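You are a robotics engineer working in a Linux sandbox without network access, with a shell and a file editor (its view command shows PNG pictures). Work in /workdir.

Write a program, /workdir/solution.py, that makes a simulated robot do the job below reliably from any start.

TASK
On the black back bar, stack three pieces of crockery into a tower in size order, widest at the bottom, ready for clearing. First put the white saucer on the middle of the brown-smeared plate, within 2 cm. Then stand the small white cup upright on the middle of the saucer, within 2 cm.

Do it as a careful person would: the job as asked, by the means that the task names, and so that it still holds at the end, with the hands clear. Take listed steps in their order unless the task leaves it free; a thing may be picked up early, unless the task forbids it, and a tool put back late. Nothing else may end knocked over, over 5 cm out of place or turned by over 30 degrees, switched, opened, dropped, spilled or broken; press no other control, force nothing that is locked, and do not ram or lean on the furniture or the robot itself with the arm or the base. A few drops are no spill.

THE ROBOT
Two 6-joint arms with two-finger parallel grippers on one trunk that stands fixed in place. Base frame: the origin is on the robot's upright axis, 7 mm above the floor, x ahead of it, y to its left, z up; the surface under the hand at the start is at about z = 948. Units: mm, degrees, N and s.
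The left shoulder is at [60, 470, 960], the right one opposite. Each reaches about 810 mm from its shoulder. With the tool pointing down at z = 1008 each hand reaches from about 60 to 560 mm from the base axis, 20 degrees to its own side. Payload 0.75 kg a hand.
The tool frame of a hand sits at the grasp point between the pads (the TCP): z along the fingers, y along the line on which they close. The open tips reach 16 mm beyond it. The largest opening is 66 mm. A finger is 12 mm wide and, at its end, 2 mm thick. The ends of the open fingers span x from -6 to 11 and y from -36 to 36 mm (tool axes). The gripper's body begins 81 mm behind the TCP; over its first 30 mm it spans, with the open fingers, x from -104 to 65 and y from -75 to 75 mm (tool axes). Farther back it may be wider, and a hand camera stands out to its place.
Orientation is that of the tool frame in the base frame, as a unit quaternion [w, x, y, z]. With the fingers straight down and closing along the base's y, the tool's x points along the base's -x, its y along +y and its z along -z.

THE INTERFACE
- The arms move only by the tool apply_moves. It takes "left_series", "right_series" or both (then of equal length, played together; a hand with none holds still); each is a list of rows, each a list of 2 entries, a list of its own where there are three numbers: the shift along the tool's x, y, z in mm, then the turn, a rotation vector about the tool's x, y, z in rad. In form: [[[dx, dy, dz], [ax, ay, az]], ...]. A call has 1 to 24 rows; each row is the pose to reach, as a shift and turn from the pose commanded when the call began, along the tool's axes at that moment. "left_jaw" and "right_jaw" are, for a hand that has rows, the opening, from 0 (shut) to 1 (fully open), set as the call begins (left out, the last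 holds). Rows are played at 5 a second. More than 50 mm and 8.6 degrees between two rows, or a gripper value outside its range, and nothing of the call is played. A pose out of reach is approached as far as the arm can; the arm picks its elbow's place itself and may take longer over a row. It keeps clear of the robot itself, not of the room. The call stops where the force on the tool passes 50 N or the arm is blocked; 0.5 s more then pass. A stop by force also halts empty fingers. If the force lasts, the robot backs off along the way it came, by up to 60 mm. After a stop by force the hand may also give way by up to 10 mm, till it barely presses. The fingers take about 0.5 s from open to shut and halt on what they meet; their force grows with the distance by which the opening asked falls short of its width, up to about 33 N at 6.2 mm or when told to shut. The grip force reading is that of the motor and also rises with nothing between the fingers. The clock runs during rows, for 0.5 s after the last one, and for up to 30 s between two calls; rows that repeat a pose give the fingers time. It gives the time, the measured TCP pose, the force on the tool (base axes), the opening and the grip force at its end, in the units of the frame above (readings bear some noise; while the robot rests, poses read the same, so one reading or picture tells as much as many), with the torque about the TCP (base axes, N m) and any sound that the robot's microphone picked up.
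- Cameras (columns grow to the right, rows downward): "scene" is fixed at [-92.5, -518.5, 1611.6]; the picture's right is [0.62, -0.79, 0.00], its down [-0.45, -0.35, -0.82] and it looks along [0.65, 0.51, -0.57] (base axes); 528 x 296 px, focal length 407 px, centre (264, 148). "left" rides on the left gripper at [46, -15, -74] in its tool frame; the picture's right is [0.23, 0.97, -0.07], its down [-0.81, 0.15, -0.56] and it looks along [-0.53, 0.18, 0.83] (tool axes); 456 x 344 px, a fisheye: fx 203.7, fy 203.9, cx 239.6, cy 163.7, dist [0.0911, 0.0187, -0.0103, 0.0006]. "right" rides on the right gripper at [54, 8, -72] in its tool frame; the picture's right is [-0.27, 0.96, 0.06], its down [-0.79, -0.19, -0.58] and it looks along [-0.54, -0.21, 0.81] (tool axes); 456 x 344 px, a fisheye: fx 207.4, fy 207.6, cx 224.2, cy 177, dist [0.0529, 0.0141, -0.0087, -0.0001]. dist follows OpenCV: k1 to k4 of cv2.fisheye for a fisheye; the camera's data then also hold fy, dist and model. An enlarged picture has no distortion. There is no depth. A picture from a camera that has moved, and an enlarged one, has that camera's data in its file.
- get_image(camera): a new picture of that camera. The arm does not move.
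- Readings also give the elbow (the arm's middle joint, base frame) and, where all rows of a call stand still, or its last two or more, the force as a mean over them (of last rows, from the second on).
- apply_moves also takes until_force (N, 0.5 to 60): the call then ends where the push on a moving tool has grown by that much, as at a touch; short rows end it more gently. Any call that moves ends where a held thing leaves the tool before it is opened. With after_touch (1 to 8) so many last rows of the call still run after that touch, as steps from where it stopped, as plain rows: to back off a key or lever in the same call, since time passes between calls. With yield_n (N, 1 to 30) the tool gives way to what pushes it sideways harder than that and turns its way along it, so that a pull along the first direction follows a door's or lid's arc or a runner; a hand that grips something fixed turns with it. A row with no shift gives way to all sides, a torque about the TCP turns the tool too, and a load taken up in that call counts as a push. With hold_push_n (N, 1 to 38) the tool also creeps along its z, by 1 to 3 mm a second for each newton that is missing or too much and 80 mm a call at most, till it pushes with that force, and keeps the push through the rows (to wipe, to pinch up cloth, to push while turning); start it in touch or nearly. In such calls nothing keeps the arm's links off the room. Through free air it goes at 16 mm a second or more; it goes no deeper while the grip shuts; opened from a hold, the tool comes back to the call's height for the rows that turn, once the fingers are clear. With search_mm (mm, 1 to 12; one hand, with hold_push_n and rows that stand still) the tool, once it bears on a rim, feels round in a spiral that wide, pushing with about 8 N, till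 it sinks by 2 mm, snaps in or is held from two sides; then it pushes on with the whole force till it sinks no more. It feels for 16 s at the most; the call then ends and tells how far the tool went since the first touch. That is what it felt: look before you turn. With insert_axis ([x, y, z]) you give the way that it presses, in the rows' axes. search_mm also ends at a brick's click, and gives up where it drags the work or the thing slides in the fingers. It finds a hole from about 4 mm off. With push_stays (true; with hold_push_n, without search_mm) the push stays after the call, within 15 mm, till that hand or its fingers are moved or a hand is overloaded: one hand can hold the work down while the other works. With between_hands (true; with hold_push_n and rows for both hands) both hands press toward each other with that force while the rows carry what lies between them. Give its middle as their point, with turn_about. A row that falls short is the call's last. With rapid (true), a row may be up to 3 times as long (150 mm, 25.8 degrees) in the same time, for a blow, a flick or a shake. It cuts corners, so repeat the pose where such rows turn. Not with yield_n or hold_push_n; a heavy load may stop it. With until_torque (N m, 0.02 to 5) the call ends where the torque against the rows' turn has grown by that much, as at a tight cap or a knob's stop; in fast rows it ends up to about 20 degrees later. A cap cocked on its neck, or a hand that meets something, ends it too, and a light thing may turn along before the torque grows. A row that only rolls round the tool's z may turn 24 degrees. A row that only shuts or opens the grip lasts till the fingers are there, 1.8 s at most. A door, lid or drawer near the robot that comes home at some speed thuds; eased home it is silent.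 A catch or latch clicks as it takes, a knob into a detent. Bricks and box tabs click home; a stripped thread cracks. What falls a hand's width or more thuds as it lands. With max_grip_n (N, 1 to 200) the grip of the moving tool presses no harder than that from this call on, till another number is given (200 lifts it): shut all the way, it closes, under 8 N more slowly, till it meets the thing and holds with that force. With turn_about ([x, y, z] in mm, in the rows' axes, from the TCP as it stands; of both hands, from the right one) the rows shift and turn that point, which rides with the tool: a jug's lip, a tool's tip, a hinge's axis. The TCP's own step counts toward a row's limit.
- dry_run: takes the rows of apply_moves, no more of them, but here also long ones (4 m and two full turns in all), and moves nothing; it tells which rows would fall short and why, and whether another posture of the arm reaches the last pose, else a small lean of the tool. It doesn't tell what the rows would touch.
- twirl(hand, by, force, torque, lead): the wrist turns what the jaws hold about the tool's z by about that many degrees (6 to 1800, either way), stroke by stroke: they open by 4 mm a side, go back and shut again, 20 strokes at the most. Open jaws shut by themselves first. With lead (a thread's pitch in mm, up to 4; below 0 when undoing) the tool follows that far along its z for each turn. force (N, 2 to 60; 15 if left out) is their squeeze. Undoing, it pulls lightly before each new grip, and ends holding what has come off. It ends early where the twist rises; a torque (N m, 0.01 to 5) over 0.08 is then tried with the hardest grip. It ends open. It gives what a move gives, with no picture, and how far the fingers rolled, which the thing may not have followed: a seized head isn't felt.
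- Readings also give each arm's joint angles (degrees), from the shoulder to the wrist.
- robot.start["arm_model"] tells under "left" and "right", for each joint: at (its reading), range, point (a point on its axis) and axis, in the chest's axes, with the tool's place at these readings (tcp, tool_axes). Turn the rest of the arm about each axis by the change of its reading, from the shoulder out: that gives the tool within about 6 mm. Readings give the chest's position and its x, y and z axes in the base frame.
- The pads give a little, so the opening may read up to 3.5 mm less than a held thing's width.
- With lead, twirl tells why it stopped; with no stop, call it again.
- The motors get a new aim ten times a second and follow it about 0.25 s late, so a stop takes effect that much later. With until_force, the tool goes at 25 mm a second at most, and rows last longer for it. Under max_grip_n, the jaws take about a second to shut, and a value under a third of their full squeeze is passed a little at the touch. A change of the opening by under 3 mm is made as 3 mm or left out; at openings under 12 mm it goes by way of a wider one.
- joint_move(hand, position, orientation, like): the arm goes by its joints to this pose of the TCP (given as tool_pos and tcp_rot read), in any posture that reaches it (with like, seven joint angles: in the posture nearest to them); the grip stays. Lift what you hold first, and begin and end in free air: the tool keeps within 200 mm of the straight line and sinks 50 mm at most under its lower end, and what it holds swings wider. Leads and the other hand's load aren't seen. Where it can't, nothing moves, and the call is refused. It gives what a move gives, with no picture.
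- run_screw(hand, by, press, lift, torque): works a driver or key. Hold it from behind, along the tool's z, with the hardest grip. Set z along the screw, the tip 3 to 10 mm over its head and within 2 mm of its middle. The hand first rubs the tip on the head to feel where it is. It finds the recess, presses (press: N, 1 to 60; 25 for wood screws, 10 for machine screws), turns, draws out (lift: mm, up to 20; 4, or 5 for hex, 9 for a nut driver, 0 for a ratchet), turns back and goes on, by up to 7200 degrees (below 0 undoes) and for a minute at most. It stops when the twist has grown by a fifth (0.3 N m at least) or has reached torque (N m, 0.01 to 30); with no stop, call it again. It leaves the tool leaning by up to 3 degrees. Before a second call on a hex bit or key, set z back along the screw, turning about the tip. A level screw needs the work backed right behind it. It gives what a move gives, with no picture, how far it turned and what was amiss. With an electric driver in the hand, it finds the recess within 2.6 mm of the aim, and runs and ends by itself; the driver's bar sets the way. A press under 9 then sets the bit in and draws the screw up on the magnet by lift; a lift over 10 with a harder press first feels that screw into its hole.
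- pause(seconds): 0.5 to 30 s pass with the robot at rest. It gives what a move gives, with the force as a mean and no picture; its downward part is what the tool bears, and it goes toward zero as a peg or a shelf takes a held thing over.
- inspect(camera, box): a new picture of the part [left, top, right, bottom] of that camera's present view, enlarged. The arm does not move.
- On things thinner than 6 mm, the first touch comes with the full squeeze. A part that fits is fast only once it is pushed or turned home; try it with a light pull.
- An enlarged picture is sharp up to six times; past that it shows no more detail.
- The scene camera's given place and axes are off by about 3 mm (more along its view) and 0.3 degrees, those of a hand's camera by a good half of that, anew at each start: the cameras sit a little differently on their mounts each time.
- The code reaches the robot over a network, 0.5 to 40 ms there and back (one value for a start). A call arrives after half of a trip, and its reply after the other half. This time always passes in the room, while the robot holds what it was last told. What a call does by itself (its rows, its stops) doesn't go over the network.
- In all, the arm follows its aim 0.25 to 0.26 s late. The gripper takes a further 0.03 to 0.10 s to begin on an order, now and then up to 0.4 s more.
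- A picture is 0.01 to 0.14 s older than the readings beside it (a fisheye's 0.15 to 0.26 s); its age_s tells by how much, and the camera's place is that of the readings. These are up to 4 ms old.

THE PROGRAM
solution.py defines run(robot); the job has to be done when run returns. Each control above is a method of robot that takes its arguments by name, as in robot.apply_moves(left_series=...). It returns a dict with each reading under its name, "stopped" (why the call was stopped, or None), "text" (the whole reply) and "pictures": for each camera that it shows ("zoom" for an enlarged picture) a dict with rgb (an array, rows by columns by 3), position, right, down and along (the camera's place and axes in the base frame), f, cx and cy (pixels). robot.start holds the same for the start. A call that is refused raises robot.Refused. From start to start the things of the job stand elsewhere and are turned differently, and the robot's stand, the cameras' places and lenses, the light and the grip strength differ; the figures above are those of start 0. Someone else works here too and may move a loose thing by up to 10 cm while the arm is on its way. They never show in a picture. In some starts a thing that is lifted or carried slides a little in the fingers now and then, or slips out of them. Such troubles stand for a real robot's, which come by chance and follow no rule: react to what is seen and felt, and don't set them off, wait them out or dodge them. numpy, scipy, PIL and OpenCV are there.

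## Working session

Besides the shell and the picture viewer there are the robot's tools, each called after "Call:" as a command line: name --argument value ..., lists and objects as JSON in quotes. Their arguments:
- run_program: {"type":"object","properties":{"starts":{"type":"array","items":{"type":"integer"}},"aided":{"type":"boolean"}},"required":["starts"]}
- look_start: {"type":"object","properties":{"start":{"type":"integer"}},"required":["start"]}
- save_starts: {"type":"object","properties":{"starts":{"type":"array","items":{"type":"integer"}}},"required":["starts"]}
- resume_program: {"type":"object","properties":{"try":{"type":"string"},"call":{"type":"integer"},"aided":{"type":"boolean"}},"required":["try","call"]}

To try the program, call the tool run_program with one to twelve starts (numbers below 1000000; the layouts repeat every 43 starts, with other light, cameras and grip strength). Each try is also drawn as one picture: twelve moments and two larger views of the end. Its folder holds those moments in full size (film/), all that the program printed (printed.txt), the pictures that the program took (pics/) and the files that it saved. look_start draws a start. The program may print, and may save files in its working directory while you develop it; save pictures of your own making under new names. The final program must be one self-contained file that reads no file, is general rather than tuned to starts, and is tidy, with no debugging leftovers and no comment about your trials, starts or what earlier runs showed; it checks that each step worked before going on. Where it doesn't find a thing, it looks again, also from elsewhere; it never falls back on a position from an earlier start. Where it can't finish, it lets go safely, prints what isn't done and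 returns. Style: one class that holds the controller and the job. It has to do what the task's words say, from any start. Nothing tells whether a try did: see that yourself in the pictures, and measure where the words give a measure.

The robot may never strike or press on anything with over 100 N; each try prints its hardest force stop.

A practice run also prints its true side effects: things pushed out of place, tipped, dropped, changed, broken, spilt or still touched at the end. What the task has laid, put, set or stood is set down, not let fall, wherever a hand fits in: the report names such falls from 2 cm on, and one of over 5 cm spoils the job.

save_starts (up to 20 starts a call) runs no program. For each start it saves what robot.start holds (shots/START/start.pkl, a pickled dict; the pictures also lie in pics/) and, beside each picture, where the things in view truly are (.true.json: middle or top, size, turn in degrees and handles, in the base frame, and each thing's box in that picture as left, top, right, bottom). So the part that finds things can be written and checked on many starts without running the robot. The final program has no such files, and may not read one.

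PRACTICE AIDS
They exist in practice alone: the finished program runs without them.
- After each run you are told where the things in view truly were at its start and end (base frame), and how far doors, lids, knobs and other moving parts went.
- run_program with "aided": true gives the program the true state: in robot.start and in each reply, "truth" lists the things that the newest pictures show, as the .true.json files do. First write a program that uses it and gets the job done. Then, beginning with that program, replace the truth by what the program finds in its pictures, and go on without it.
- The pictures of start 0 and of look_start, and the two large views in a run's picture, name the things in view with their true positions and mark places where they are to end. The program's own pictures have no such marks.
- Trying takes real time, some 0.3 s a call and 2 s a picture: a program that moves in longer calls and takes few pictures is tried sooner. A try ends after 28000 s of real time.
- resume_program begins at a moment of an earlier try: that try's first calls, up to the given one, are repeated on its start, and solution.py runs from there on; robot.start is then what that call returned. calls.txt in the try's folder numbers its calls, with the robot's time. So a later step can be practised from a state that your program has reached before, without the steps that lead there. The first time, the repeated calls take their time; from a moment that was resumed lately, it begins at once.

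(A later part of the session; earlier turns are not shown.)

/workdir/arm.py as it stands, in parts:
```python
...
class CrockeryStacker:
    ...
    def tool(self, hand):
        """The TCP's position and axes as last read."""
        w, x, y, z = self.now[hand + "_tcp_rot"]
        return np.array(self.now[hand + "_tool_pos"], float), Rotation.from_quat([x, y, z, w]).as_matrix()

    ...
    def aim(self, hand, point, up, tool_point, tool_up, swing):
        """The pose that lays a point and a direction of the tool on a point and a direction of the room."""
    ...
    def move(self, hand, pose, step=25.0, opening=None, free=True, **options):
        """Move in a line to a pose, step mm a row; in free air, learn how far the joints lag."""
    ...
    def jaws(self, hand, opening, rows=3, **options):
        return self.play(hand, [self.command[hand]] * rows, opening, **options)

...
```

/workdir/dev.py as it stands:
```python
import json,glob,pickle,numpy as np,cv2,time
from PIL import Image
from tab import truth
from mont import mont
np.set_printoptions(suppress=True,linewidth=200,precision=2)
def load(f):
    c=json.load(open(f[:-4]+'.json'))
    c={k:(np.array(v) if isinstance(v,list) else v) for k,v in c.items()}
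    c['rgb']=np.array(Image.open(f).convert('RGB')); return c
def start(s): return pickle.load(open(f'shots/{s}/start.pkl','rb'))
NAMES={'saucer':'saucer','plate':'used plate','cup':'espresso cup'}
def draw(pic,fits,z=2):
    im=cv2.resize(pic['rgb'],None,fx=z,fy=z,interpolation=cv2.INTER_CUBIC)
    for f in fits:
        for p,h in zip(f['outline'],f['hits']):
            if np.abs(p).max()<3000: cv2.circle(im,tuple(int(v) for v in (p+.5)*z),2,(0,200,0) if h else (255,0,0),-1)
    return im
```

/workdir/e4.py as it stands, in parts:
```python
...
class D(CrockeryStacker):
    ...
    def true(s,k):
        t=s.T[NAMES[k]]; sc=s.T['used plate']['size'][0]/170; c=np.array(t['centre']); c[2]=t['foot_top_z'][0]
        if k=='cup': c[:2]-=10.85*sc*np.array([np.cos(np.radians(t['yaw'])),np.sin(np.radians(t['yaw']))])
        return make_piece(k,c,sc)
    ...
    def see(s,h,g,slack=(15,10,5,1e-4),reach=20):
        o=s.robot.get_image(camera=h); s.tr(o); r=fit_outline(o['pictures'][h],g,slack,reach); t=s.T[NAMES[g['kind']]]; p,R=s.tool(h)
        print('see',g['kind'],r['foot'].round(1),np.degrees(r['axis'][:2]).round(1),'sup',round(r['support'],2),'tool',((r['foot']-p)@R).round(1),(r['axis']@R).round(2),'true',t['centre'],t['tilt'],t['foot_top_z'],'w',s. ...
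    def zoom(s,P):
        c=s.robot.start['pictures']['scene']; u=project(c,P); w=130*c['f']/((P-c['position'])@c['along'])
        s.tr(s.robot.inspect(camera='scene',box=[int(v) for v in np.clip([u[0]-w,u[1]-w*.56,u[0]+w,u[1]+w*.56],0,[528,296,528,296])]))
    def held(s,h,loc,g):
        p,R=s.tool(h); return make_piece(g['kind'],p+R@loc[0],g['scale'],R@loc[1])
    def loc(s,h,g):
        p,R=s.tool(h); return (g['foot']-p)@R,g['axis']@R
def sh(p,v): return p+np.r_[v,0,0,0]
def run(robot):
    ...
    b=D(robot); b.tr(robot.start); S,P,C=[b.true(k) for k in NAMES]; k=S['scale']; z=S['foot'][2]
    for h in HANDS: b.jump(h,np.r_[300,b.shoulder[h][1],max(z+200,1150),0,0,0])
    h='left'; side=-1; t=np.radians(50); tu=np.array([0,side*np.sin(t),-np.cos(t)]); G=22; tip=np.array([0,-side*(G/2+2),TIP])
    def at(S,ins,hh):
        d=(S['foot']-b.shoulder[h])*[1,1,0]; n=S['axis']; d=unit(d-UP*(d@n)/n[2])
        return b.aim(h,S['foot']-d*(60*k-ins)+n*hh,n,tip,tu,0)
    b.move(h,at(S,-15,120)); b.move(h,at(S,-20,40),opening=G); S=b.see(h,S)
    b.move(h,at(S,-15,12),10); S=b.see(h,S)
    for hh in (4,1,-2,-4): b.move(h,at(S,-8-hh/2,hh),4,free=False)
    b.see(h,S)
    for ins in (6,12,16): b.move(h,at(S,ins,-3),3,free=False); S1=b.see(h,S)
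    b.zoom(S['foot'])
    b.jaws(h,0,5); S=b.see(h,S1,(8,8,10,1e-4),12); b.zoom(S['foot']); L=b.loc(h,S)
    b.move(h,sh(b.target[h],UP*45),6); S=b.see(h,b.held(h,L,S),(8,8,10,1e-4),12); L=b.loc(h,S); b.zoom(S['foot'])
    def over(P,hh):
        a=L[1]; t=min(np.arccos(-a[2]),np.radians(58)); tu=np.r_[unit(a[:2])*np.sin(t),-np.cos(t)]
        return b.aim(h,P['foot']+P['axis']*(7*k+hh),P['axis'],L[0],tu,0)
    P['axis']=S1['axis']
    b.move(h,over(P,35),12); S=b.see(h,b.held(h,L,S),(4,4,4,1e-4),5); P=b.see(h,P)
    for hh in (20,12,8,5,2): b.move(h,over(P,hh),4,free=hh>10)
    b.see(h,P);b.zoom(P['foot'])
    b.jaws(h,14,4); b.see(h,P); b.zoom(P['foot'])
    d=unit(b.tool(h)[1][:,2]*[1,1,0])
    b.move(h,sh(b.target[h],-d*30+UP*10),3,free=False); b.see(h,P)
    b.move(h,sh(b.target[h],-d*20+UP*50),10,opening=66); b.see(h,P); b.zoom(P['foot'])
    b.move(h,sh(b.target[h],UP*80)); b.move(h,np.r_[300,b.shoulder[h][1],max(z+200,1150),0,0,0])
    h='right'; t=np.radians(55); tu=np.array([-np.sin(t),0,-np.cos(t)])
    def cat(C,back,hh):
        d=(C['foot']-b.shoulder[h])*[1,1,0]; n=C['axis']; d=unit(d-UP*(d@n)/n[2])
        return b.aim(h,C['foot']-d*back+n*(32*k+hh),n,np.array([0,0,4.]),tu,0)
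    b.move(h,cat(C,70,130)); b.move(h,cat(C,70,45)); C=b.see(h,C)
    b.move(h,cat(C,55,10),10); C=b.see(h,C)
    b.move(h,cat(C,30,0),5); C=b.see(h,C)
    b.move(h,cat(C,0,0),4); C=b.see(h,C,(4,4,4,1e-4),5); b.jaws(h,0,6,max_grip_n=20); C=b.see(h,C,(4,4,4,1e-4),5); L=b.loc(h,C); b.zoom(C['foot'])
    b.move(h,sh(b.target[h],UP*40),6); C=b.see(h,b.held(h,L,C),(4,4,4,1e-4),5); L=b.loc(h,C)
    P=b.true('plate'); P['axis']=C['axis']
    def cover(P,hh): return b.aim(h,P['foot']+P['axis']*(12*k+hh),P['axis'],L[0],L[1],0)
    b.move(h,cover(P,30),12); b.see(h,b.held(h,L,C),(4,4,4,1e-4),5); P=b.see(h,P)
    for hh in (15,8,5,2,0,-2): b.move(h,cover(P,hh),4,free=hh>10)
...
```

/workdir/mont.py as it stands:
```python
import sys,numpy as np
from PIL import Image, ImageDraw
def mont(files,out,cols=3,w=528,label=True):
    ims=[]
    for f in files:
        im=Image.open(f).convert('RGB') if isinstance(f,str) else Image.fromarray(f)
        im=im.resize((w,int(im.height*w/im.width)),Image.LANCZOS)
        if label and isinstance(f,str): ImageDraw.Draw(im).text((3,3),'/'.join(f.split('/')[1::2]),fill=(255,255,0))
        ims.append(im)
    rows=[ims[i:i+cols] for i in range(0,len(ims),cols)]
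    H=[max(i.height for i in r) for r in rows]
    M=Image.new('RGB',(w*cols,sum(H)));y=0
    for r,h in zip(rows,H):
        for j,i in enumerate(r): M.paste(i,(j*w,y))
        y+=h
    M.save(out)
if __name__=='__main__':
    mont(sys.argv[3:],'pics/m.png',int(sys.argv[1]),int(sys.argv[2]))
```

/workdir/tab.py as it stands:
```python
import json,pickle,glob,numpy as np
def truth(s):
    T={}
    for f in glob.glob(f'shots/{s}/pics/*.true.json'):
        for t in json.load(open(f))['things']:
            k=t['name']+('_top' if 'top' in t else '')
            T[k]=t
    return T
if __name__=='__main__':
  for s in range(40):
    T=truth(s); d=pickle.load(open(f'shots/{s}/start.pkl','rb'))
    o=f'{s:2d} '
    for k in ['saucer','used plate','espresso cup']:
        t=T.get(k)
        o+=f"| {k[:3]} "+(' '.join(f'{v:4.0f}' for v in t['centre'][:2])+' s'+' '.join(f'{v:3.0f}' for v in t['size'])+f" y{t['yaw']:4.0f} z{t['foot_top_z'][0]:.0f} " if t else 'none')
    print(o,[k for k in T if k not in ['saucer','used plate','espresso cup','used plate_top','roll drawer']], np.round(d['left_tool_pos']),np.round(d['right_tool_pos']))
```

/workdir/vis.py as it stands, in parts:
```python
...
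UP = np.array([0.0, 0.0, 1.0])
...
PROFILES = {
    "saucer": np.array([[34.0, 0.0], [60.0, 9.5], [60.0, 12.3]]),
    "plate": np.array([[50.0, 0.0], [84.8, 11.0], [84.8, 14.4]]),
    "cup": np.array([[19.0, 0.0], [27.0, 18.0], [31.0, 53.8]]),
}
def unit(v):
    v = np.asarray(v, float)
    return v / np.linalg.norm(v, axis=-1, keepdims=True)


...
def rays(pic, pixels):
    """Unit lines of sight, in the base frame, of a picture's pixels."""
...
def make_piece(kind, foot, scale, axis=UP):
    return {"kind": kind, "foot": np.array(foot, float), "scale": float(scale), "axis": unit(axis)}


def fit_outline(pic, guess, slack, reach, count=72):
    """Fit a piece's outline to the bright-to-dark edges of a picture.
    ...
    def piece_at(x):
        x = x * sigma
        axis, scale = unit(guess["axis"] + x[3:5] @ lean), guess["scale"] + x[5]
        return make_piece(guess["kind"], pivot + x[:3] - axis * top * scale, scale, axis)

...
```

```bash
cd /workdir; head -38 runs/006_start1/printed.txt | cut -c1-190; P=runs/006_start1/pics; python3 mont.py 4 390 $(ls $P/*left.png | sed -n '6p;8p;11p;12p') $(ls $P/*zoom.png)
```

```text
 mv [ 326.  257. 1068.   50.  -90.    0.] e [-0.5  0.7 -0.7] q [-0.2, 30.7] F [0.9, 1.2, 8.1] w 66.0 
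 mv [322. 260. 988.  50. -90.   0.] e [-0.9  0.  -0.8] q [1.5, 12.9] F [-0.1, -0.7, 7.1] w 22.2 
see saucer [387.  203.1 927. ] [-1.  -0.5] sup 0.72 tool [  3.7  -9.9 105.3] [ 0.02 -0.76 -0.65] true [388.0, 208.0, 934.0] 0 [928.0, 940.0] w 22.2
 mv [325. 253. 959.  50. -89.   0.] e [ 0.1  0.9 -0.3] q [0.0, 3.7] F [1.0, -0.2, 8.6] w 22.2 
see saucer [387.1 203.4 926.8] [-1.1 -0.4] sup 0.67 tool [ -0.5 -26.3  81.5] [ 0.   -0.76 -0.64] true [388.0, 208.0, 934.0] 0 [928.0, 940.0] w 22.2
 mv [329. 250. 950.  51. -89.   0.] e [ 0.3  0.4 -0.3] q [-2.0, 1.1] F [-1.3, 0.1, 7.3] w 22.0 
 mv [331. 249. 947.  51. -89.   0.] e [ 0.5 -0.1  2.8] q [-2.1, 0.3] F [-5.3, 3.3, 10.8] w 21.8 
 mv [332. 248. 944.  51. -89.   0.] e [ 0.3 -0.8  5.7] q [-1.8, -0.7] F [-7.5, 4.6, 15.3] w 21.6 
 mv [333. 247. 942.  51. -89.   0.] e [ 0.6 -1.8  7.3] q [-2.4, -1.6] F [-10.7, 7.1, 18.1] w 21.6 
see saucer [387.1 202.2 927. ] [-1.1 -0.2] sup 0.65 tool [ -1.  -24.8  68.5] [-0.   -0.78 -0.63] true [388.0, 208.0, 934.0] 0 [928.0, 940.0] w 21.6
 mv [342. 240. 943.  51. -89.   0.] e [ 0.6 -0.6  6.4] q [-4.3, -1.0] F [-14.6, 10.7, 10.6] w 21.6 
see saucer [387.4 202.4 927. ] [-1.  -0.1] sup 0.65 tool [ -0.3 -18.3  59.7] [-0.   -0.78 -0.63] true [388.0, 208.0, 934.0] 0 [928.0, 940.0] w 21.6
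 mv [347. 236. 943.  51. -89.   0.] e [ 0.8 -1.3  6.2] q [-5.4, -1.4] F [-11.8, 8.0, 7.6] w 21.6 
see saucer [389.9 199.5 927. ] [-1.  -0.1] sup 0.64 tool [ -0.1 -16.4  57.4] [-0.   -0.78 -0.63] true [392.0, 205.0, 934.0] 0 [928.0, 940.0] w 21.6
 mv [350. 234. 944.  51. -89.   0.] e [ 1.  -1.   6.6] q [-6.7, -1.6] F [-12.8, 9.0, 7.6] w 21.6 
see saucer [392.9 196.9 927. ] [-1.1 -0.1] sup 0.62 tool [  0.4 -16.1  57.7] [-0.   -0.78 -0.63] true [394.0, 203.0, 934.0] 0 [928.0, 940.0] w 21.6
see saucer [395.1 194.4 928.4] [-1.3 -2.2] sup 0.57 tool [  1.2 -21.6  57.6] [ 0.04 -0.79 -0.62] true [397.0, 200.0, 935.0] 2 [926.0, 944.0] w 8.0
 mv [350. 234. 989.  51. -89.   0.] e [-1.4  1.1 -2.7] q [0.4, 10.0] F [1.9, -1.5, -10.8] w 3.2 
see saucer [380.8 200.9 965.6] [  7.9 -16.1] sup 0.35 tool [  5.4 -14.5  48.7] [ 0.11 -0.91 -0.39] true [389.0, 205.0, 953.0] 26 [917.0, 989.0] w 3.2
 mv [492. -53. 983.  59. -96.   0.] e [ -0.1   1.  -11.2] q [-0.4, 14.7] F [-12.9, 18.1, -2.2] w 3.2 
see saucer [518.6 -91.5 958.3] [ 5.2 -8.6] sup 0.46 tool [  6.2 -14.2  47.5] [ 0.12 -0.92 -0.38] true [531.0, -88.0, 945.0] 20 [912.0, 978.0] w 3.2
see plate [520.5 -92.  927.7] [-1.  -0.2] sup 0.03 tool [ 2.4 10.5 65.2] [ 0.1  -0.83 -0.54] true [603.0, -185.0, 935.0] 0 [927.0, 943.0] w 3.2
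 mv [492. -52. 967.  58. -96.   0.] e [-0.5 -1.   0.5] q [-0.1, 12.4] F [1.1, -0.5, 5.7] w 3.2 
 mv [492. -52. 959.  58. -96.   0.] e [-0.5 -1.4  5.1] q [-0.1, 10.9] F [0.3, -1.0, 8.8] w 3.4 
 mv [492. -52. 955.  58. -96.   0.] e [ 0.1 -1.1  5.3] q [-1.6, 10.7] F [-2.0, 3.1, 9.9] w 4.0 
 mv [492. -52. 952.  58. -96.   0.] e [ 0.4 -1.5  7.8] q [-1.8, 10.3] F [3.0, -2.5, 10.6] w 4.0 
 mv [492. -52. 949.  58. -96.   0.] e [ 0.4 -1.8  8.7] q [-1.7, 9.7] F [0.8, -3.5, 10.9] w 4.0 
see plate [517.  -82.9 919.6] [ 0.3 -2.8] sup 0.07 tool [-1.5 13.5 52.8] [ 0.11 -0.87 -0.47] true [607.0, -189.0, 936.0] 1 [926.0, 946.0] w 4.0
see plate [516.5 -85.8 920.6] [ 0.4 -2.1] sup 0.06 tool [ 1.5 12.  53.7] [ 0.1  -0.87 -0.48] true [612.0, -195.0, 935.0] 0 [927.0, 943.0] w 14.0
 mv [473. -29. 959.  58. -96.   0.] e [-0.2  0.7 -2.6] q [1.7, 7.2] F [13.2, -16.6, -2.6] w 14.0 
see plate [517.5 -89.6 920. ] [-0.6 -1.6] sup 0.11 tool [ 5.2 -8.5 84.3] [ 0.12 -0.85 -0.51] true [612.0, -196.0, 936.0] 2 [925.0, 947.0] w 14.0
 mv [ 460.  -13. 1009.   58.  -96.    0.] e [ 0.5  0.5 -0.9] q [-0.4, 12.4] F [13.0, -13.8, -3.5] w 66.0 
see plate [515.3 -84.8 920.8] [ 0.4 -1.9] sup 0.08 tool [  0.9  27.2 123.2] [ 0.11 -0.86 -0.5 ] true [612.0, -196.0, 936.0] 2 [925.0, 947.0] w 66.0
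 mv [ 460.  -13. 1089.   58.  -96.    0.] e [-0.1  0.   1.2] q [-0.1, 26.2] F [-1.0, 1.1, -8.9] w 66.0 
 mv [ 300.  470. 1150.    0.    0.    0.] e [ 0.5 -0.2 -0.3] q [0.1, 106.5] F [-7.9, -1.6, -11.5] w 66.0 
 mv [ 455. -283. 1092.   55.    0.    0.] e [-1.2 -0.7 -1.9] q [0.2, 23.9] F [0.3, -1.8, 6.4] w 66.0 
 mv [ 455. -283. 1007.   55.    0.    0.] e [-0.9 -0.2 -1. ] q [0.5, 6.4] F [0.8, -0.7, 6.5] w 66.0 
see cup [ 519.3 -248.6  944.8] [-0.6  0.8] sup 0.29 tool [ 8.1  2.7 95.5] [-0.82  0.02 -0.58] true [457.0, -318.0, 955.0] 0 [928.0, 982.0] w 66.0
```

View /workdir/pics/m.png

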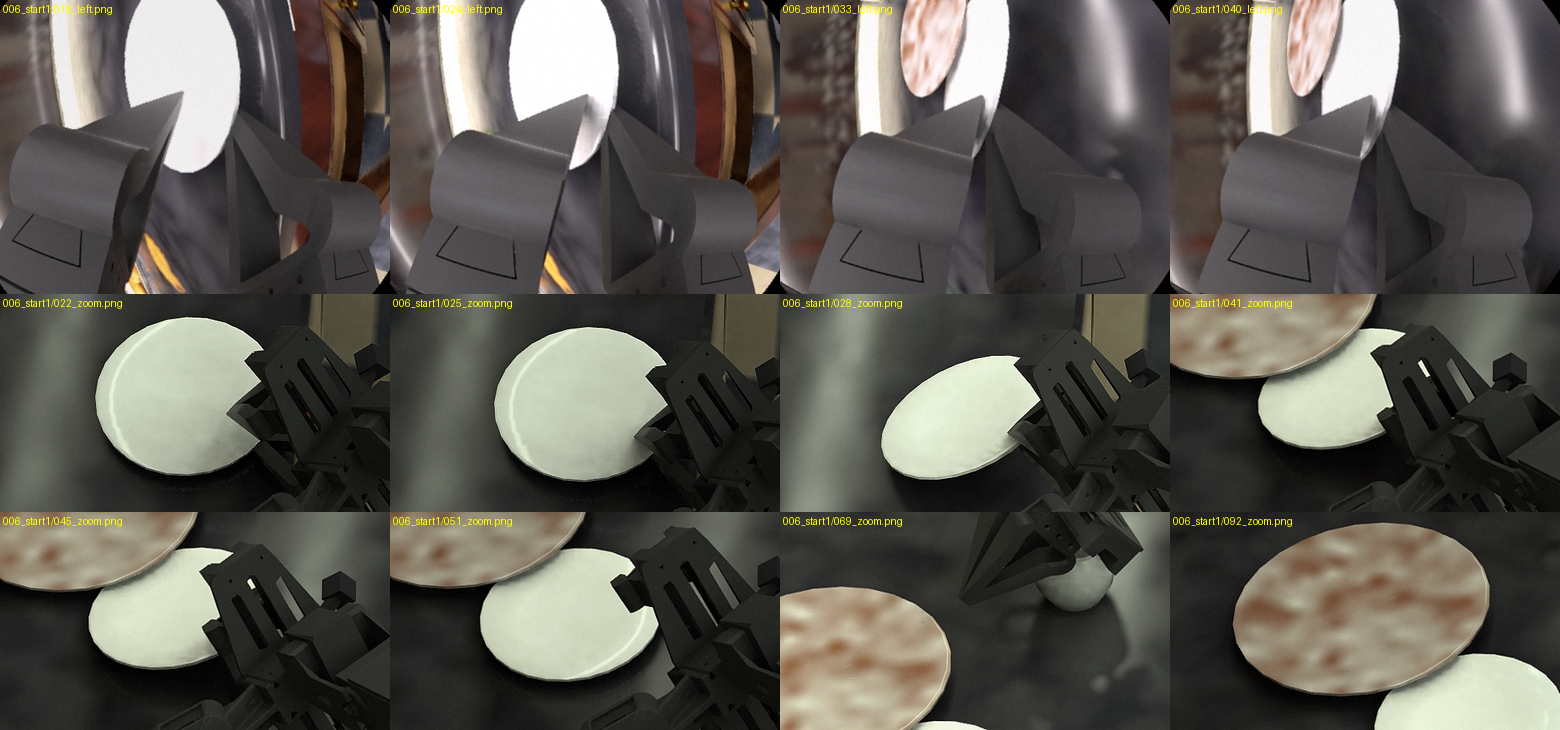

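```bash
cd /workdir; python3 - <<'E'
s=open('vis.py').read()
s=s.replace('''        return make_piece(guess["kind"], pivot + x[:3] - axis * top * scale, scale, axis)''','''        shift = x[:2] @ lean + x[2] * guess["axis"]
        return make_piece(guess["kind"], pivot + shift - axis * top * scale, scale, axis)''')
open('vis.py','w').write(s)
s=open('e4.py').read()
a=s.index("    for hh in (4,1,-2,-4)"); e=s.index("    d=unit(b.tool(h)[1][:,2]*[1,1,0])")
s=s[:a]+'''    for hh in (6,4,2,0,-2,-4,-6):
        b.move(h,at(S,-8-hh/2,hh),4,free=False)
        if b.tool(h)[0][2]-b.target[h][2]>2: break
    b.move(h,at(S,14,hh),3,free=False); S1=b.see(h,S)
    b.jaws(h,0,5); a=np.radians(13); ax=np.array([0,side*np.cos(a),-np.sin(a)]); rad=np.array([0,side*np.sin(a),np.cos(a)])
    L=(np.array([0,0,5.])+rad*60*k-ax*11*k,ax)
    def over(P,hh,t):
        t=np.radians(t); tu=np.array([0,side*np.sin(t),-np.cos(t)])
        return b.aim(h,P['foot']+P['axis']*(hh+34*k*np.linalg.norm(np.cross(tu,L[1]))),P['axis'],L[0],tu,0)
    b.move(h,over(S1,2,58),4,free=False); b.see(h,b.held(h,L,S),(6,3,4,1e-4),8)
    b.move(h,over(S1,28,65),6); S=b.see(h,b.held(h,L,S),(6,3,4,1e-4),8); print(L); L=b.loc(h,S); b.zoom(S['foot'])
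    P=b.true('plate'); P['axis']=S1['axis']; d=unit((P['foot']-b.shoulder[h])*[1,1,0])
    b.move(h,sh(over(P,28,65),-d*150),12); P=b.see(h,P)
    b.move(h,over(P,28,65),12); b.see(h,b.held(h,L,S),(4,4,4,1e-4),5); b.see(h,P,(6,3,1,1e-4),8)
    for hh in (16,12,10,8,6,4): 
        b.move(h,over(P,hh,60),4,free=hh>12)
        if hh in (16,4): b.see(h,P,(6,3,1,1e-4),8)
    b.zoom(P['foot'])
    b.jaws(h,12,4); b.see(h,P,(6,3,1,1e-4),8)
    for i in range(5): b.move(h,b.target[h]+[0,0,-4,-1.6,0,0],4,free=False); b.see(h,S,(1,1,1,1e-4),1)
'''+s[e:]
s=s.replace("b.move(h,cat(C,70,130));","b.zoom(C['foot']); C=b.true('cup'); b.move(h,cat(C,70,130)); b.see(h,C); C=b.true('cup'); b.move(h,cat(C,70,130));")
open('e4.py','w').write(s)
E
cat vis.py arm.py e4.py > solution.py
```

```text
(no output)
```

Call:
run_program --starts '[22]' --aided true

```text
start 22: the program ran to its end; ended at 99 s after 88 calls; force stops 0; side effects: none; picture: runs/007_start22/film.png
truly, at the start (base frame, mm): saucer middle [579.0, 276.0, 949.0], turned 41.0 degrees; used plate top [546.0, 58.0, 950.0], turned 59.0 degrees; espresso cup middle [417.0, -184.0, 970.0], turned 7.0 degrees; used plate middle [546.0, 58.0, 950.0], turned -121.0 degrees
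truly, at the end (base frame, mm): saucer middle [511.0, 88.0, 956.0], turned 20.0 degrees; used plate top [514.0, 81.0, 950.0], turned 56.0 degrees; espresso cup middle [483.0, -240.0, 970.0], turned -3.0 degrees; used plate middle [514.0, 81.0, 950.0], turned -124.0 degrees; roll drawer middle [603.0, 174.0, 802.0], slid to 0.0 (shut 0.0, open 368.0)
truly, parts that move: roll drawer slides from 0 (shut) to 368 (open) mm: 0 at the start, 0 to 0 on the way, 0 at the end
  2.4] sup 0.07 tool [  9.7 -11.1  41.5] [-0.82  0.02 -0.57] true [460.0, -247.0, 970.0] 0 [943.0, 997.0] w 66.0
 mv [ 414. -220.  985.   55.   -4.    0.] e [-1.4  0.5 -2.4] q [-2.8, 1.1] F [-10.1, -6.5, -1.6] w 66.0 
see cup [ 414.9 -217.2  949.6] [-1.1  1.5] sup 0.06 tool [24.8  2.2 21.4] [-0.82 -0.02 -0.57] true [483.0, -240.0, 970.0] 0 [943.0, 997.0] w 66.0
see cup [ 415.3 -216.6  948.8] [-1.4  1.1] sup 0.01 tool [24.3  1.9 19.9] [-0.81 -0.03 -0.59] true [483.0, -240.0, 970.0] 0 [943.0, 997.0] w 0.0
 mv [ 414. -220. 1025.   55.   -4.    0.] e [-0.3  0.4 -1. ] q [1.4, 8.9] F [1.3, 1.6, -9.6] w 0.0 
see cup [ 415.9 -217.8  992.3] [-2.3  0.5] sup 0.01 tool [24.3  1.9 20.1] [-0.81 -0.03 -0.59] true [483.0, -240.0, 970.0] 0 [943.0, 997.0] w 0.0
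 mv [ 511.   79. 1017.   55.   -5.    0.] e [ 1.2 -0.5 -8.3] q [-0.2, 33.4] F [-16.8, -22.0, -4.2] w 0.0 
see cup [513.2  80.5 976.8] [-1.8  1.1] sup 0.0 tool [24.3  1.9 20.1] [-0.81 -0.03 -0.59] true [483.0, -240.0, 970.0] 0 [943.0, 997.0] w 0.0
see plate [504.1  95.2 945.4] [-5.3  0.4] sup 0.47 tool [45.1 20.  42.9] [-0.78  0.01 -0.62] true [514.0, 81.0, 950.0] 0 [943.0, 958.0] w 0.0
 mv [ 499.   93. 1004.   57.   -7.    0.] e [ 0.1 -0.4 -2.5] q [0.0, 28.3] F [0.6, 0.0, 5.6] w 0.0 
 mv [499.  93. 997.  57.  -7.   0.] e [ 0.2  0.2 -1. ] q [0.0, 27.5] F [2.2, 2.8, 6.4] w 0.0 
 mv [499.  93. 994.  57.  -7.   0.] e [ 0.1  0.5 -1.7] q [0.0, 26.5] F [3.4, 3.2, 5.9] w 0.0 
 mv [500.  93. 991.  57.  -7.   0.] e [-0.9  0.4 -1.6] q [-0.4, 26.4] F [0.2, -1.6, -8.1] w 0.0 
 mv [500.  93. 989.  57.  -7.   0.] e [0.  0.5 1. ] q [-0.7, 25.6] F [18.2, 23.6, 1.1] w 0.0 
 mv [500.  93. 987.  57.  -7.   0.] e [-0.2  0.6  1. ] q [-0.7, 25.2] F [18.4, 23.0, 1.1] w 0.0 
see cup [503.2  95.9 956.6] [-5.6  0.2] sup 0.0 tool [24.3  1.9 20.1] [-0.81 -0.03 -0.59] true [483.0, -240.0, 970.0] 0 [943.0, 997.0] w 0.0
see cup [498.6  95.6 955.9] [-3.4  0.4] sup 0.1 tool [25.5  5.4 17.8] [-0.82 -0.06 -0.57] true [483.0, -240.0, 970.0] 0 [943.0, 997.0] w 65.9
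 mv [ 463.   46. 1007.   57.   -7.    0.] e [-0.7  2.1 -0.1] q [-1.2, 18.0] F [13.1, 19.0, -1.1] w 65.9 
see cup [496.3  74.6 958. ] [-3.2  1.6] sup 0.39 tool [19.5 -7.8 61.6] [-0.83 -0.05 -0.55] true [483.0, -240.0, 970.0] 0 [943.0, 997.0] w 65.9
 mv [ 451.   30. 1057.   57.   -7.    0.] e [-0.9  0.9 -1.1] q [0.2, 23.8] F [11.7, 12.6, -1.9] w 65.9 
see cup [500.1  92.5 937.1] [-0.6  7.2] sup 0.35 tool [ 56.3   4.7 131.2] [-0.89 -0.02 -0.46] true [483.0, -240.0, 970.0] 0 [943.0, 997.0] w 65.9
```

```bash
cd /workdir; sed -n 5,58p runs/007_start22/printed.txt | sed 's/ q \[[^]]*\]//; s/  */ /g' | cut -c1-170; P=runs/007_start22/pics; python3 mont.py 4 390 $(ls $P/*left.png | sed -n '5,7p;10p;18p') $(ls $P/*zoom.png | sed -n '3p') $(ls $P/*right.png | sed -n '2,3p')
```

```text
see saucer [584. 290.7 935.6] [2.4 1.4] sup 0.88 tool [ -1. -29.6 81.5] [ 0. -0.77 -0.64] true [579.0, 276.0, 949.0] 0 [943.0, 955.0] w 22.4
 mv [514. 316. 964. 48. -93. 0.] e [-0.2 0.3 -0.8] F [-12.2, 2.2, 0.4] w 22.4 
 mv [514. 315. 962. 48. -93. 0.] e [-0. 0.5 -0.8] F [-11.1, 4.0, 1.6] w 22.4 
 mv [515. 315. 960. 48. -93. 0.] e [0.1 0.9 0.4] F [-9.2, 4.7, 3.2] w 22.4 
 mv [516. 315. 958. 48. -93. 0.] e [0.2 0.7 1.3] F [-10.1, 2.2, 2.6] w 22.4 
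 mv [517. 314. 956. 48. -93. 0.] e [0.5 0.6 2.9] F [1.6, -0.1, 9.8] w 22.1 
 mv [537. 307. 955. 48. -93. 0.] e [0.2 1.2 3.8] F [-14.8, 3.4, 4.0] w 22.0 
see saucer [588.4 288.8 937.2] [2.3 1.3] sup 0.85 tool [ 3.5 -19.5 56. ] [ 0. -0.77 -0.64] true [583.0, 275.0, 949.0] 0 [943.0, 955.0] w 22.0
 mv [535. 307. 985. 56. -92. 0.] e [-0.5 1.2 -3.3] F [15.8, -4.9, -2.6] w 3.1 
see saucer [585. 287.5 947.5] [20.5 -3.2] sup 0.75 tool [ 3.7 -2.7 64.4] [-0.02 -0.97 -0.23] true [582.0, 276.0, 961.0] 19 [927.0, 994.0] w 3.1
 mv [ 532. 309. 1000. 63. -92. 0.] e [ 0.1 -1. -3.6] F [15.7, -4.0, -3.3] w 3.1 
see saucer [587.3 285.8 969.2] [13.9 -1.3] sup 0.75 tool [ 3.4 -3.2 65. ] [-0.02 -0.97 -0.24] true [579.0, 267.0, 983.0] 12 [959.0, 1007.0] w 3.1
(array([ 0. , -2.81168658, 66.65356743]), array([ 0. , -0.97437006, -0.22495105]))
 mv [ 389. 197. 1003. 64. -93. 0.] e [ 0.8 -1.1 0.6] F [12.4, -9.2, -5.9] w 3.1 
see plate [558.1 76.3 931.1] [2.2 1. ] sup 0.51 tool [-15.1 -24.2 216.8] [ 0.01 -0.91 -0.41] true [546.0, 58.0, 950.0] 0 [943.0, 958.0] w 3.1
 mv [514. 116. 992. 64. -92. 0.] e [ 1.1 4.1 -4.2] F [-12.6, 9.9, -1.9] w 3.1 
see saucer [559.8 79.6 960.8] [12.4 -4.4] sup 0.74 tool [ 4.9 -3.1 65.6] [-0.03 -0.97 -0.24] true [549.0, 67.0, 973.0] 12 [950.0, 997.0] w 3.1
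see plate [557.2 70.7 936.1] [2.3 0.9] sup 0.61 tool [12.7 17.8 79.8] [ 0. -0.9 -0.43] true [546.0, 58.0, 950.0] 0 [943.0, 958.0] w 3.1
 mv [516. 115. 988. 59. -92. 0.] e [-0.3 0.4 -2.4] F [-11.6, 9.3, -0.8] w 3.1 
see plate [555.5 70.4 935.6] [2.3 0.9] sup 0.67 tool [10.2 12.2 76.1] [ 0. -0.87 -0.5 ] true [546.0, 58.0, 950.0] 0 [943.0, 958.0] w 3.1
 mv [516. 115. 984. 59. -92. 0.] e [-0.3 -1.8 0.8] F [-9.9, 7.7, 2.3] w 3.1 
 mv [516. 115. 982. 59. -92. 0.] e [-2.2 -0.7 -1.9] F [3.9, -2.1, 5.9] w 3.2 
 mv [516. 115. 980. 59. -92. 0.] e [-1.8 -0.9 1.3] F [-11.0, 8.8, -0.3] w 3.2 
 mv [516. 115. 978. 59. -92. 0.] e [ 0.8 -2.3 4.8] F [-2.9, 2.4, 5.0] w 3.1 
 mv [515. 114. 976. 59. -92. 0.] e [-1.3 -1. 3.1] F [2.7, -1.9, 6.1] w 3.2 
see plate [556. 69.3 935.8] [2.1 0.9] sup 0.62 tool [ 8.6 6.6 73.7] [ 0.01 -0.87 -0.49] true [546.0, 58.0, 950.0] 0 [943.0, 958.0] w 3.2
see plate [556.3 69.1 935.6] [1.9 0.9] sup 0.57 tool [ 9. -1. 72.5] [ 0. -0.86 -0.51] true [546.0, 58.0, 950.0] 0 [943.0, 958.0] w 12.3
 mv [515. 114. 972. 57. -92. 0.] e [-0.8 0.4 0.2] F [-12.4, 10.0, -1.3] w 12.3 
see saucer [587.3 285.8 969.2] [13.9 -1.3] sup 0.0 tool [-180.4 20.3 -39.4] [-0.09 -0.93 -0.35] true [550.0, 62.0, 959.0] 5 [945.0, 974.0] w 12.3
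 mv [515. 114. 968. 56. -92. 0.] e [0.8 0.9 0.2] F [-11.7, 11.2, -0.8] w 12.3 
see saucer [587.3 285.8 969.2] [13.9 -1.3] sup 0.0 tool [-179.1 18.3 -41.1] [-0.09 -0.92 -0.38] true [550.0, 61.0, 958.0] 2 [948.0, 967.0] w 12.3
 mv [515. 114. 964. 54. -92. 0.] e [ 0.1 -0.9 1.3] F [-8.4, 9.1, 0.6] w 12.3 
see saucer [587.3 285.8 969.2] [13.9 -1.3] sup 0.0 tool [-180.9 17.4 -42.6] [-0.09 -0.91 -0.4 ] true [551.0, 60.0, 957.0] 0 [950.0, 963.0] w 12.3
 mv [515. 114. 960. 52. -92. 0.] e [ 0.5 -2.1 4.7] F [-12.1, 10.1, 1.4] w 12.2 
see saucer [587.3 285.8 969.2] [13.9 -1.3] sup 0.0 tool [-181.5 18.4 -43.7] [-0.09 -0.9 -0.42] true [552.0, 59.0, 956.0] 0 [950.0, 963.0] w 12.2
 mv [515. 114. 956. 51. -92. 0.] e [-0.3 -2.3 8.4] F [-11.9, 7.3, 2.5] w 11.8 
see saucer [587.5 285.8 969.5] [13.6 -1.2] sup 0.04 tool [-182. 18.2 -43.9] [-0.09 -0.89 -0.44] true [551.0, 59.0, 956.0] 0 [950.0, 963.0] w 11.8
 mv [492. 133. 966. 51. -92. 0.] e [-1.7 -1.5 2.3] F [13.6, -11.8, -1.8] w 12.2 
see plate [544. 81.3 936.8] [2.9 0.6] sup 0.62 tool [ 7.8 -21.4 76.6] [-0. -0.8 -0.6] true [534.0, 67.0, 950.0] 0 [943.0, 958.0] w 12.2
 mv [ 476. 146. 1016. 51. -92. 0.] e [-0.1 -0. 1.1] F [0.4, -1.9, -10.0] w 66.0 
see plate [540.7 86.9 929.4] [7.2 0.2] sup 0.51 tool [ 5.8 12.9 122.6] [-0.04 -0.83 -0.55] true [514.0, 81.0, 950.0] 0 [943.0, 958.0] w 66.0
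 mv [ 476. 146. 1096. 51. -92. 0.] e [-1.4 1.5 3.5] F [1.3, -1.1, -8.4] w 66.0 
 mv [ 300. 470. 1150. 0. 0. 0.] e [ 2.2 -0.6 -0.1] F [0.7, -0.5, -7.9] w 66.0 
 mv [ 350. -232. 1108. 55. -0. 0.] e [-2.6 -1. -1.4] F [-0.7, -1.1, 6.6] w 66.0 
see cup [ 410.2 -177.8 952.5] [-3.8 2.3] sup 0.72 tool [ 77.3 2.1 157.1] [-0.8 0.07 -0.6 ] true [417.0, -184.0, 970.0] 0 [943.0, 997.0] w 66.0
 mv [ 350. -232. 1108. 55. -0. 0.] e [ 0.3 1.1 -0.2] F [-8.4, -6.6, -7.0] w 66.0 
 mv [ 350. -232. 1023. 55. -0. 0.] e [ 1.3 -1.9 1. ] F [-0.7, 0.4, 7.7] w 66.0 
see cup [ 410.4 -190. 948.9] [-0.5 -0.1] sup 0.11 tool [ 19.1 -3.9 103.4] [-0.82 0. -0.58] true [458.0, -249.0, 970.0] 0 [943.0, 997.0] w 66.0
 mv [ 365. -226. 993. 55. -0. 0.] e [-1. -0.7 -0.7] F [-2.7, -3.2, 2.1] w 66.0 
see cup [ 415.7 -208.7 949.1] [-2.1 1.6] sup 0.19 tool [ 6.2 -18.2 67.6] [-0.82 0.04 -0.58] true [458.0, -249.0, 970.0] 0 [943.0, 997.0] w 66.0
 mv [ 388. -228. 983. 56. -3. 0.] e [-0. 0.2 -2.2] F [-9.0, -7.3, -0.4] w 66.0 
see cup [ 417.9 -219.4 950.1] [-2.3 2.4] sup 0.07 tool [ 9.7 -11.1 41.5] [-0.82 0.02 -0.57] true [460.0, -247.0, 970.0] 0 [943.0, 997.0] w 66.0
 mv [ 414. -220. 985. 55. -4. 0.] e [-1.4 0.5 -2.4] F [-10.1, -6.5, -1.6] w 66.0 
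see cup [ 414.9 -217.2 949.6] [-1.1 1.5] sup 0.06 tool [24.8 2.2 21.4] [-0.82 -0.02 -0.57] true [483.0, -240.0, 970.0] 0 [943.0, 997.0] w 66.0
```

View /workdir/pics/m.png

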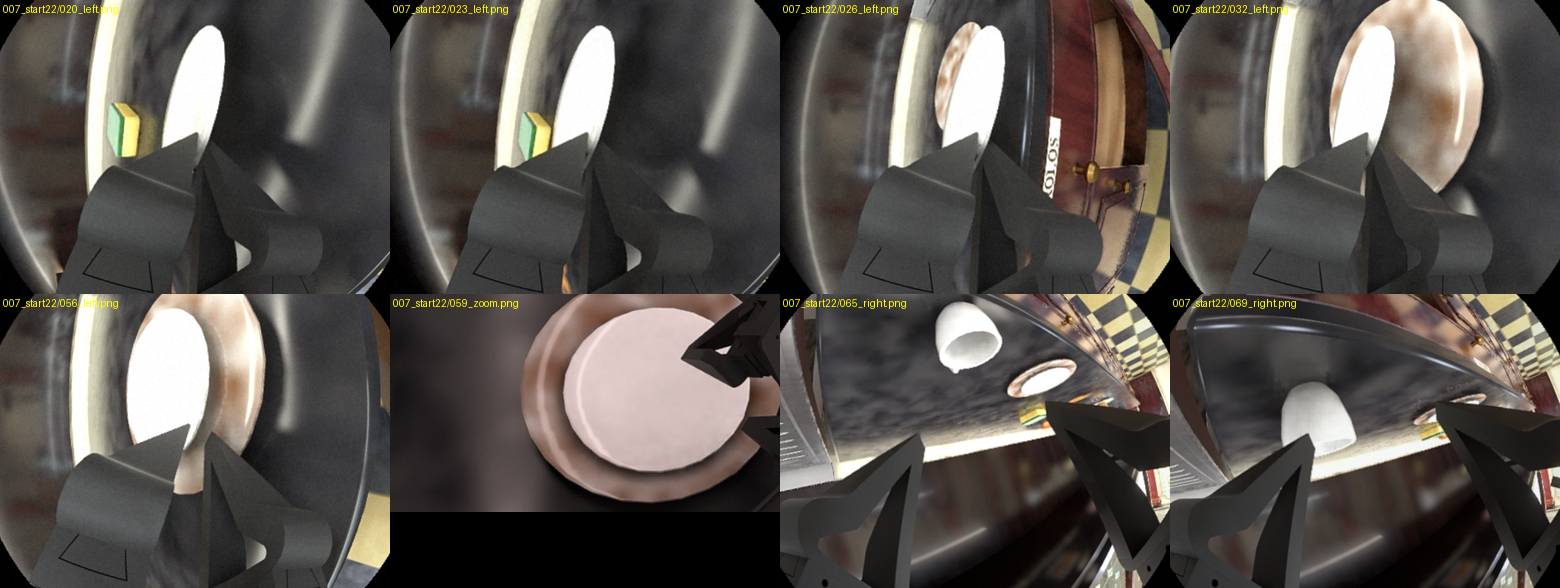

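```bash
cd /workdir; cat > t2.py <<'E'
from dev import *; from vis import *
import vis
def room(s):
    T=truth(s); d=T.get('roll drawer')
    if not d: return None
    k=T['saucer']['size'][0]/120.3; a=-unit(d['axis']); o=np.array(d['handles'][0])+a*d['now']; o[2]=T['saucer']['foot_top_z'][0]
    return o,np.array([a,np.cross(UP,a),UP]),k
if __name__=='__main__':
  for s,px in ((22,[(144,4),(104,294)]),(11,[(274,40),(434,293)]),(21,[(270,44),(490,284)]),(14,[(185,4),(152,290)]),(24,[(270,30),(440,290)]),(32,[(290,50),(510,280)])):
    r=room(s)
    if not r: continue
    o,R,k=r; p=start(s)['pictures']['scene']; e=R@(p['position']-o)/k; v=rays(p,px)@R.T
    print(s,e,[ (e[0]+(h-e[2])*v[:,0]/v[:,2]).mean().round() for h in (300,400,500,600)])
  for s in range(40):
    r=room(s)
    if not r: continue
    o,R,k=r; T=truth(s)
    print(s,'rob',(R@-o/k)[:2].round(),round(np.degrees(np.arctan2(R[0,1],R[0,0]))),*[(R@(np.array(T[n]['centre'])-o)/k)[:2].round() for n in ('saucer','used plate','espresso cup','sponge','pie plate') if n in T],T.get('pie plate',{}).get('size',''),end=' | ' if s%2 else '\n')
  fs=sorted(glob.glob('runs/007_start22/pics/*right.png')); ims=[]
  for prof in ([[19,0],[27,18],[31,53.8]],[[20,0],[28.5,19],[31,53.8]],[[19,0],[26,11],[30,30],[31,53.8]]):
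    vis.PROFILES['cup']=np.array(prof,float)
    for f,c in ((fs[1],[406,-185,943]),(fs[2],[447,-250,943])):
        p=load(f); r=fit_outline(p,make_piece('cup',c,172/170),(15,10,3,1e-4),20); print(r['foot']-c,r['axis'],r['support'])
        u=(r['outline'].mean(0)*4).astype(int); ims.append(draw(p,[r],4)[max(0,u[1]-220):max(0,u[1]-220)+440,u[0]-220:u[0]+220])
  mont(ims[::2]+ims[1::2],'pics/m.png',3,400)
E
python3 t2.py
```

```text
11 [ -19.22 -726.17 1131.78] [np.float64(342.0), np.float64(299.0), np.float64(255.0), np.float64(212.0)]
14 [ 90.08 397.43 889.45] [np.float64(339.0), np.float64(297.0), np.float64(255.0), np.float64(213.0)]
24 [  25.53 -533.95  911.79] [np.float64(362.0), np.float64(307.0), np.float64(252.0), np.float64(197.0)]
0 rob [-295.   86.] 5 [153. 188.] [ 143. -183.] [ 351. -333.] 
1 rob [-291. -158.] -7 [67. 93.] [ 234. -188.] [ 264. -345.]  | 3 rob [-270. -117.] -7 [222. 336.] [164.  41.] [ 198. -254.]  | 4 rob [-271. -331.] -4 [271. 101.] [ 420. -122.] [ 272. -346.] 
6 rob [-346. -148.] -2 [174. 161.] [ 233. -110.] [  72. -323.] [384. 187.] 
7 rob [-330. -207.] 4 [105. -99.] [ 188. -384.] [ 379. -389.]  | 8 rob [-282.  -73.] -3 [234. 167.] [ 403. -107.] [ 300. -286.] 
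9 rob [-247. -140.] 4 [192. 278.] [239.  48.] [ 212. -251.]  | 10 rob [-305.  -73.] 5 [ 83. 175.] [ 180. -169.] [ 182. -409.] 
11 rob [-260. -168.] 2 [286. 154.] [ 181. -167.] [ 363. -174.] [572. 185.]  | 12 rob [-323. -146.] 2 [150. 228.] [ 182. -109.] [ 260. -395.] [399. 183.] 
13 rob [-223.  -72.] -2 [95. 80.] [ 138. -181.] [ 331. -262.] [488. 107.]  | 14 rob [-337. -342.] 3 [143. 133.] [ 228. -134.] [  46. -291.] 
19 rob [-300.  -81.] 6 [200. -13.] [ 156. -217.] [ 310. -363.]  | 20 rob [-310. -150.] -6 [ 87. 159.] [204. -91.] [  76. -297.] [353. 187.] 
23 rob [-274. -104.] -5 [148. 218.] [121.  13.] [ 343. -263.]  | 24 rob [-287.  -86.] 1 [322. 271.] [353.  11.] [ 280. -263.] [165. 714.] [156.0, 156.0, 13.0]
26 rob [-340.  -12.] -5 [143. 188.] [331. -50.] [ 172. -294.] [182. 706.] [174.0, 174.0, 15.0]
28 rob [-333. -305.] 3 [74. 13.] [ 320. -199.] [ 245. -369.] 
29 rob [-293.  -84.] 6 [208. -18.] [ 103. -334.] [ 254. -445.]  | 30 rob [-298.    2.] -7 [155. 198.] [151.  -4.] [333. -91.] 
31 rob [-304. -160.] 2 [ 79. 100.] [308. -33.] [ 255. -266.]  | 35 rob [-318. -159.] -5 [135. 170.] [ 94. -34.] [ 309. -386.]  | 39 rob [-335.    5.] -6 [267. 245.] [309.  -2.] [ 374. -253.] [161. 703.] [157.0, 157.0, 13.0] | [3.74 7.59 9.43] [-0.05  0.03  1.  ] 0.6805555555555556
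[ 0.23 -2.76 -1.83] [0. 0. 1.] 0.05555555555555555
[5.35 9.14 8.34] [-0.04  0.03  1.  ] 0.7777777777777778
[-2.07  2.3  -1.88] [ 0. -0.  1.] 0.027777777777777776
[4.15 8.21 9.03] [-0.05  0.03  1.  ] 0.8194444444444444
[ 0.85 -2.97 -1.96] [0. 0. 1.] 0.027777777777777776
```

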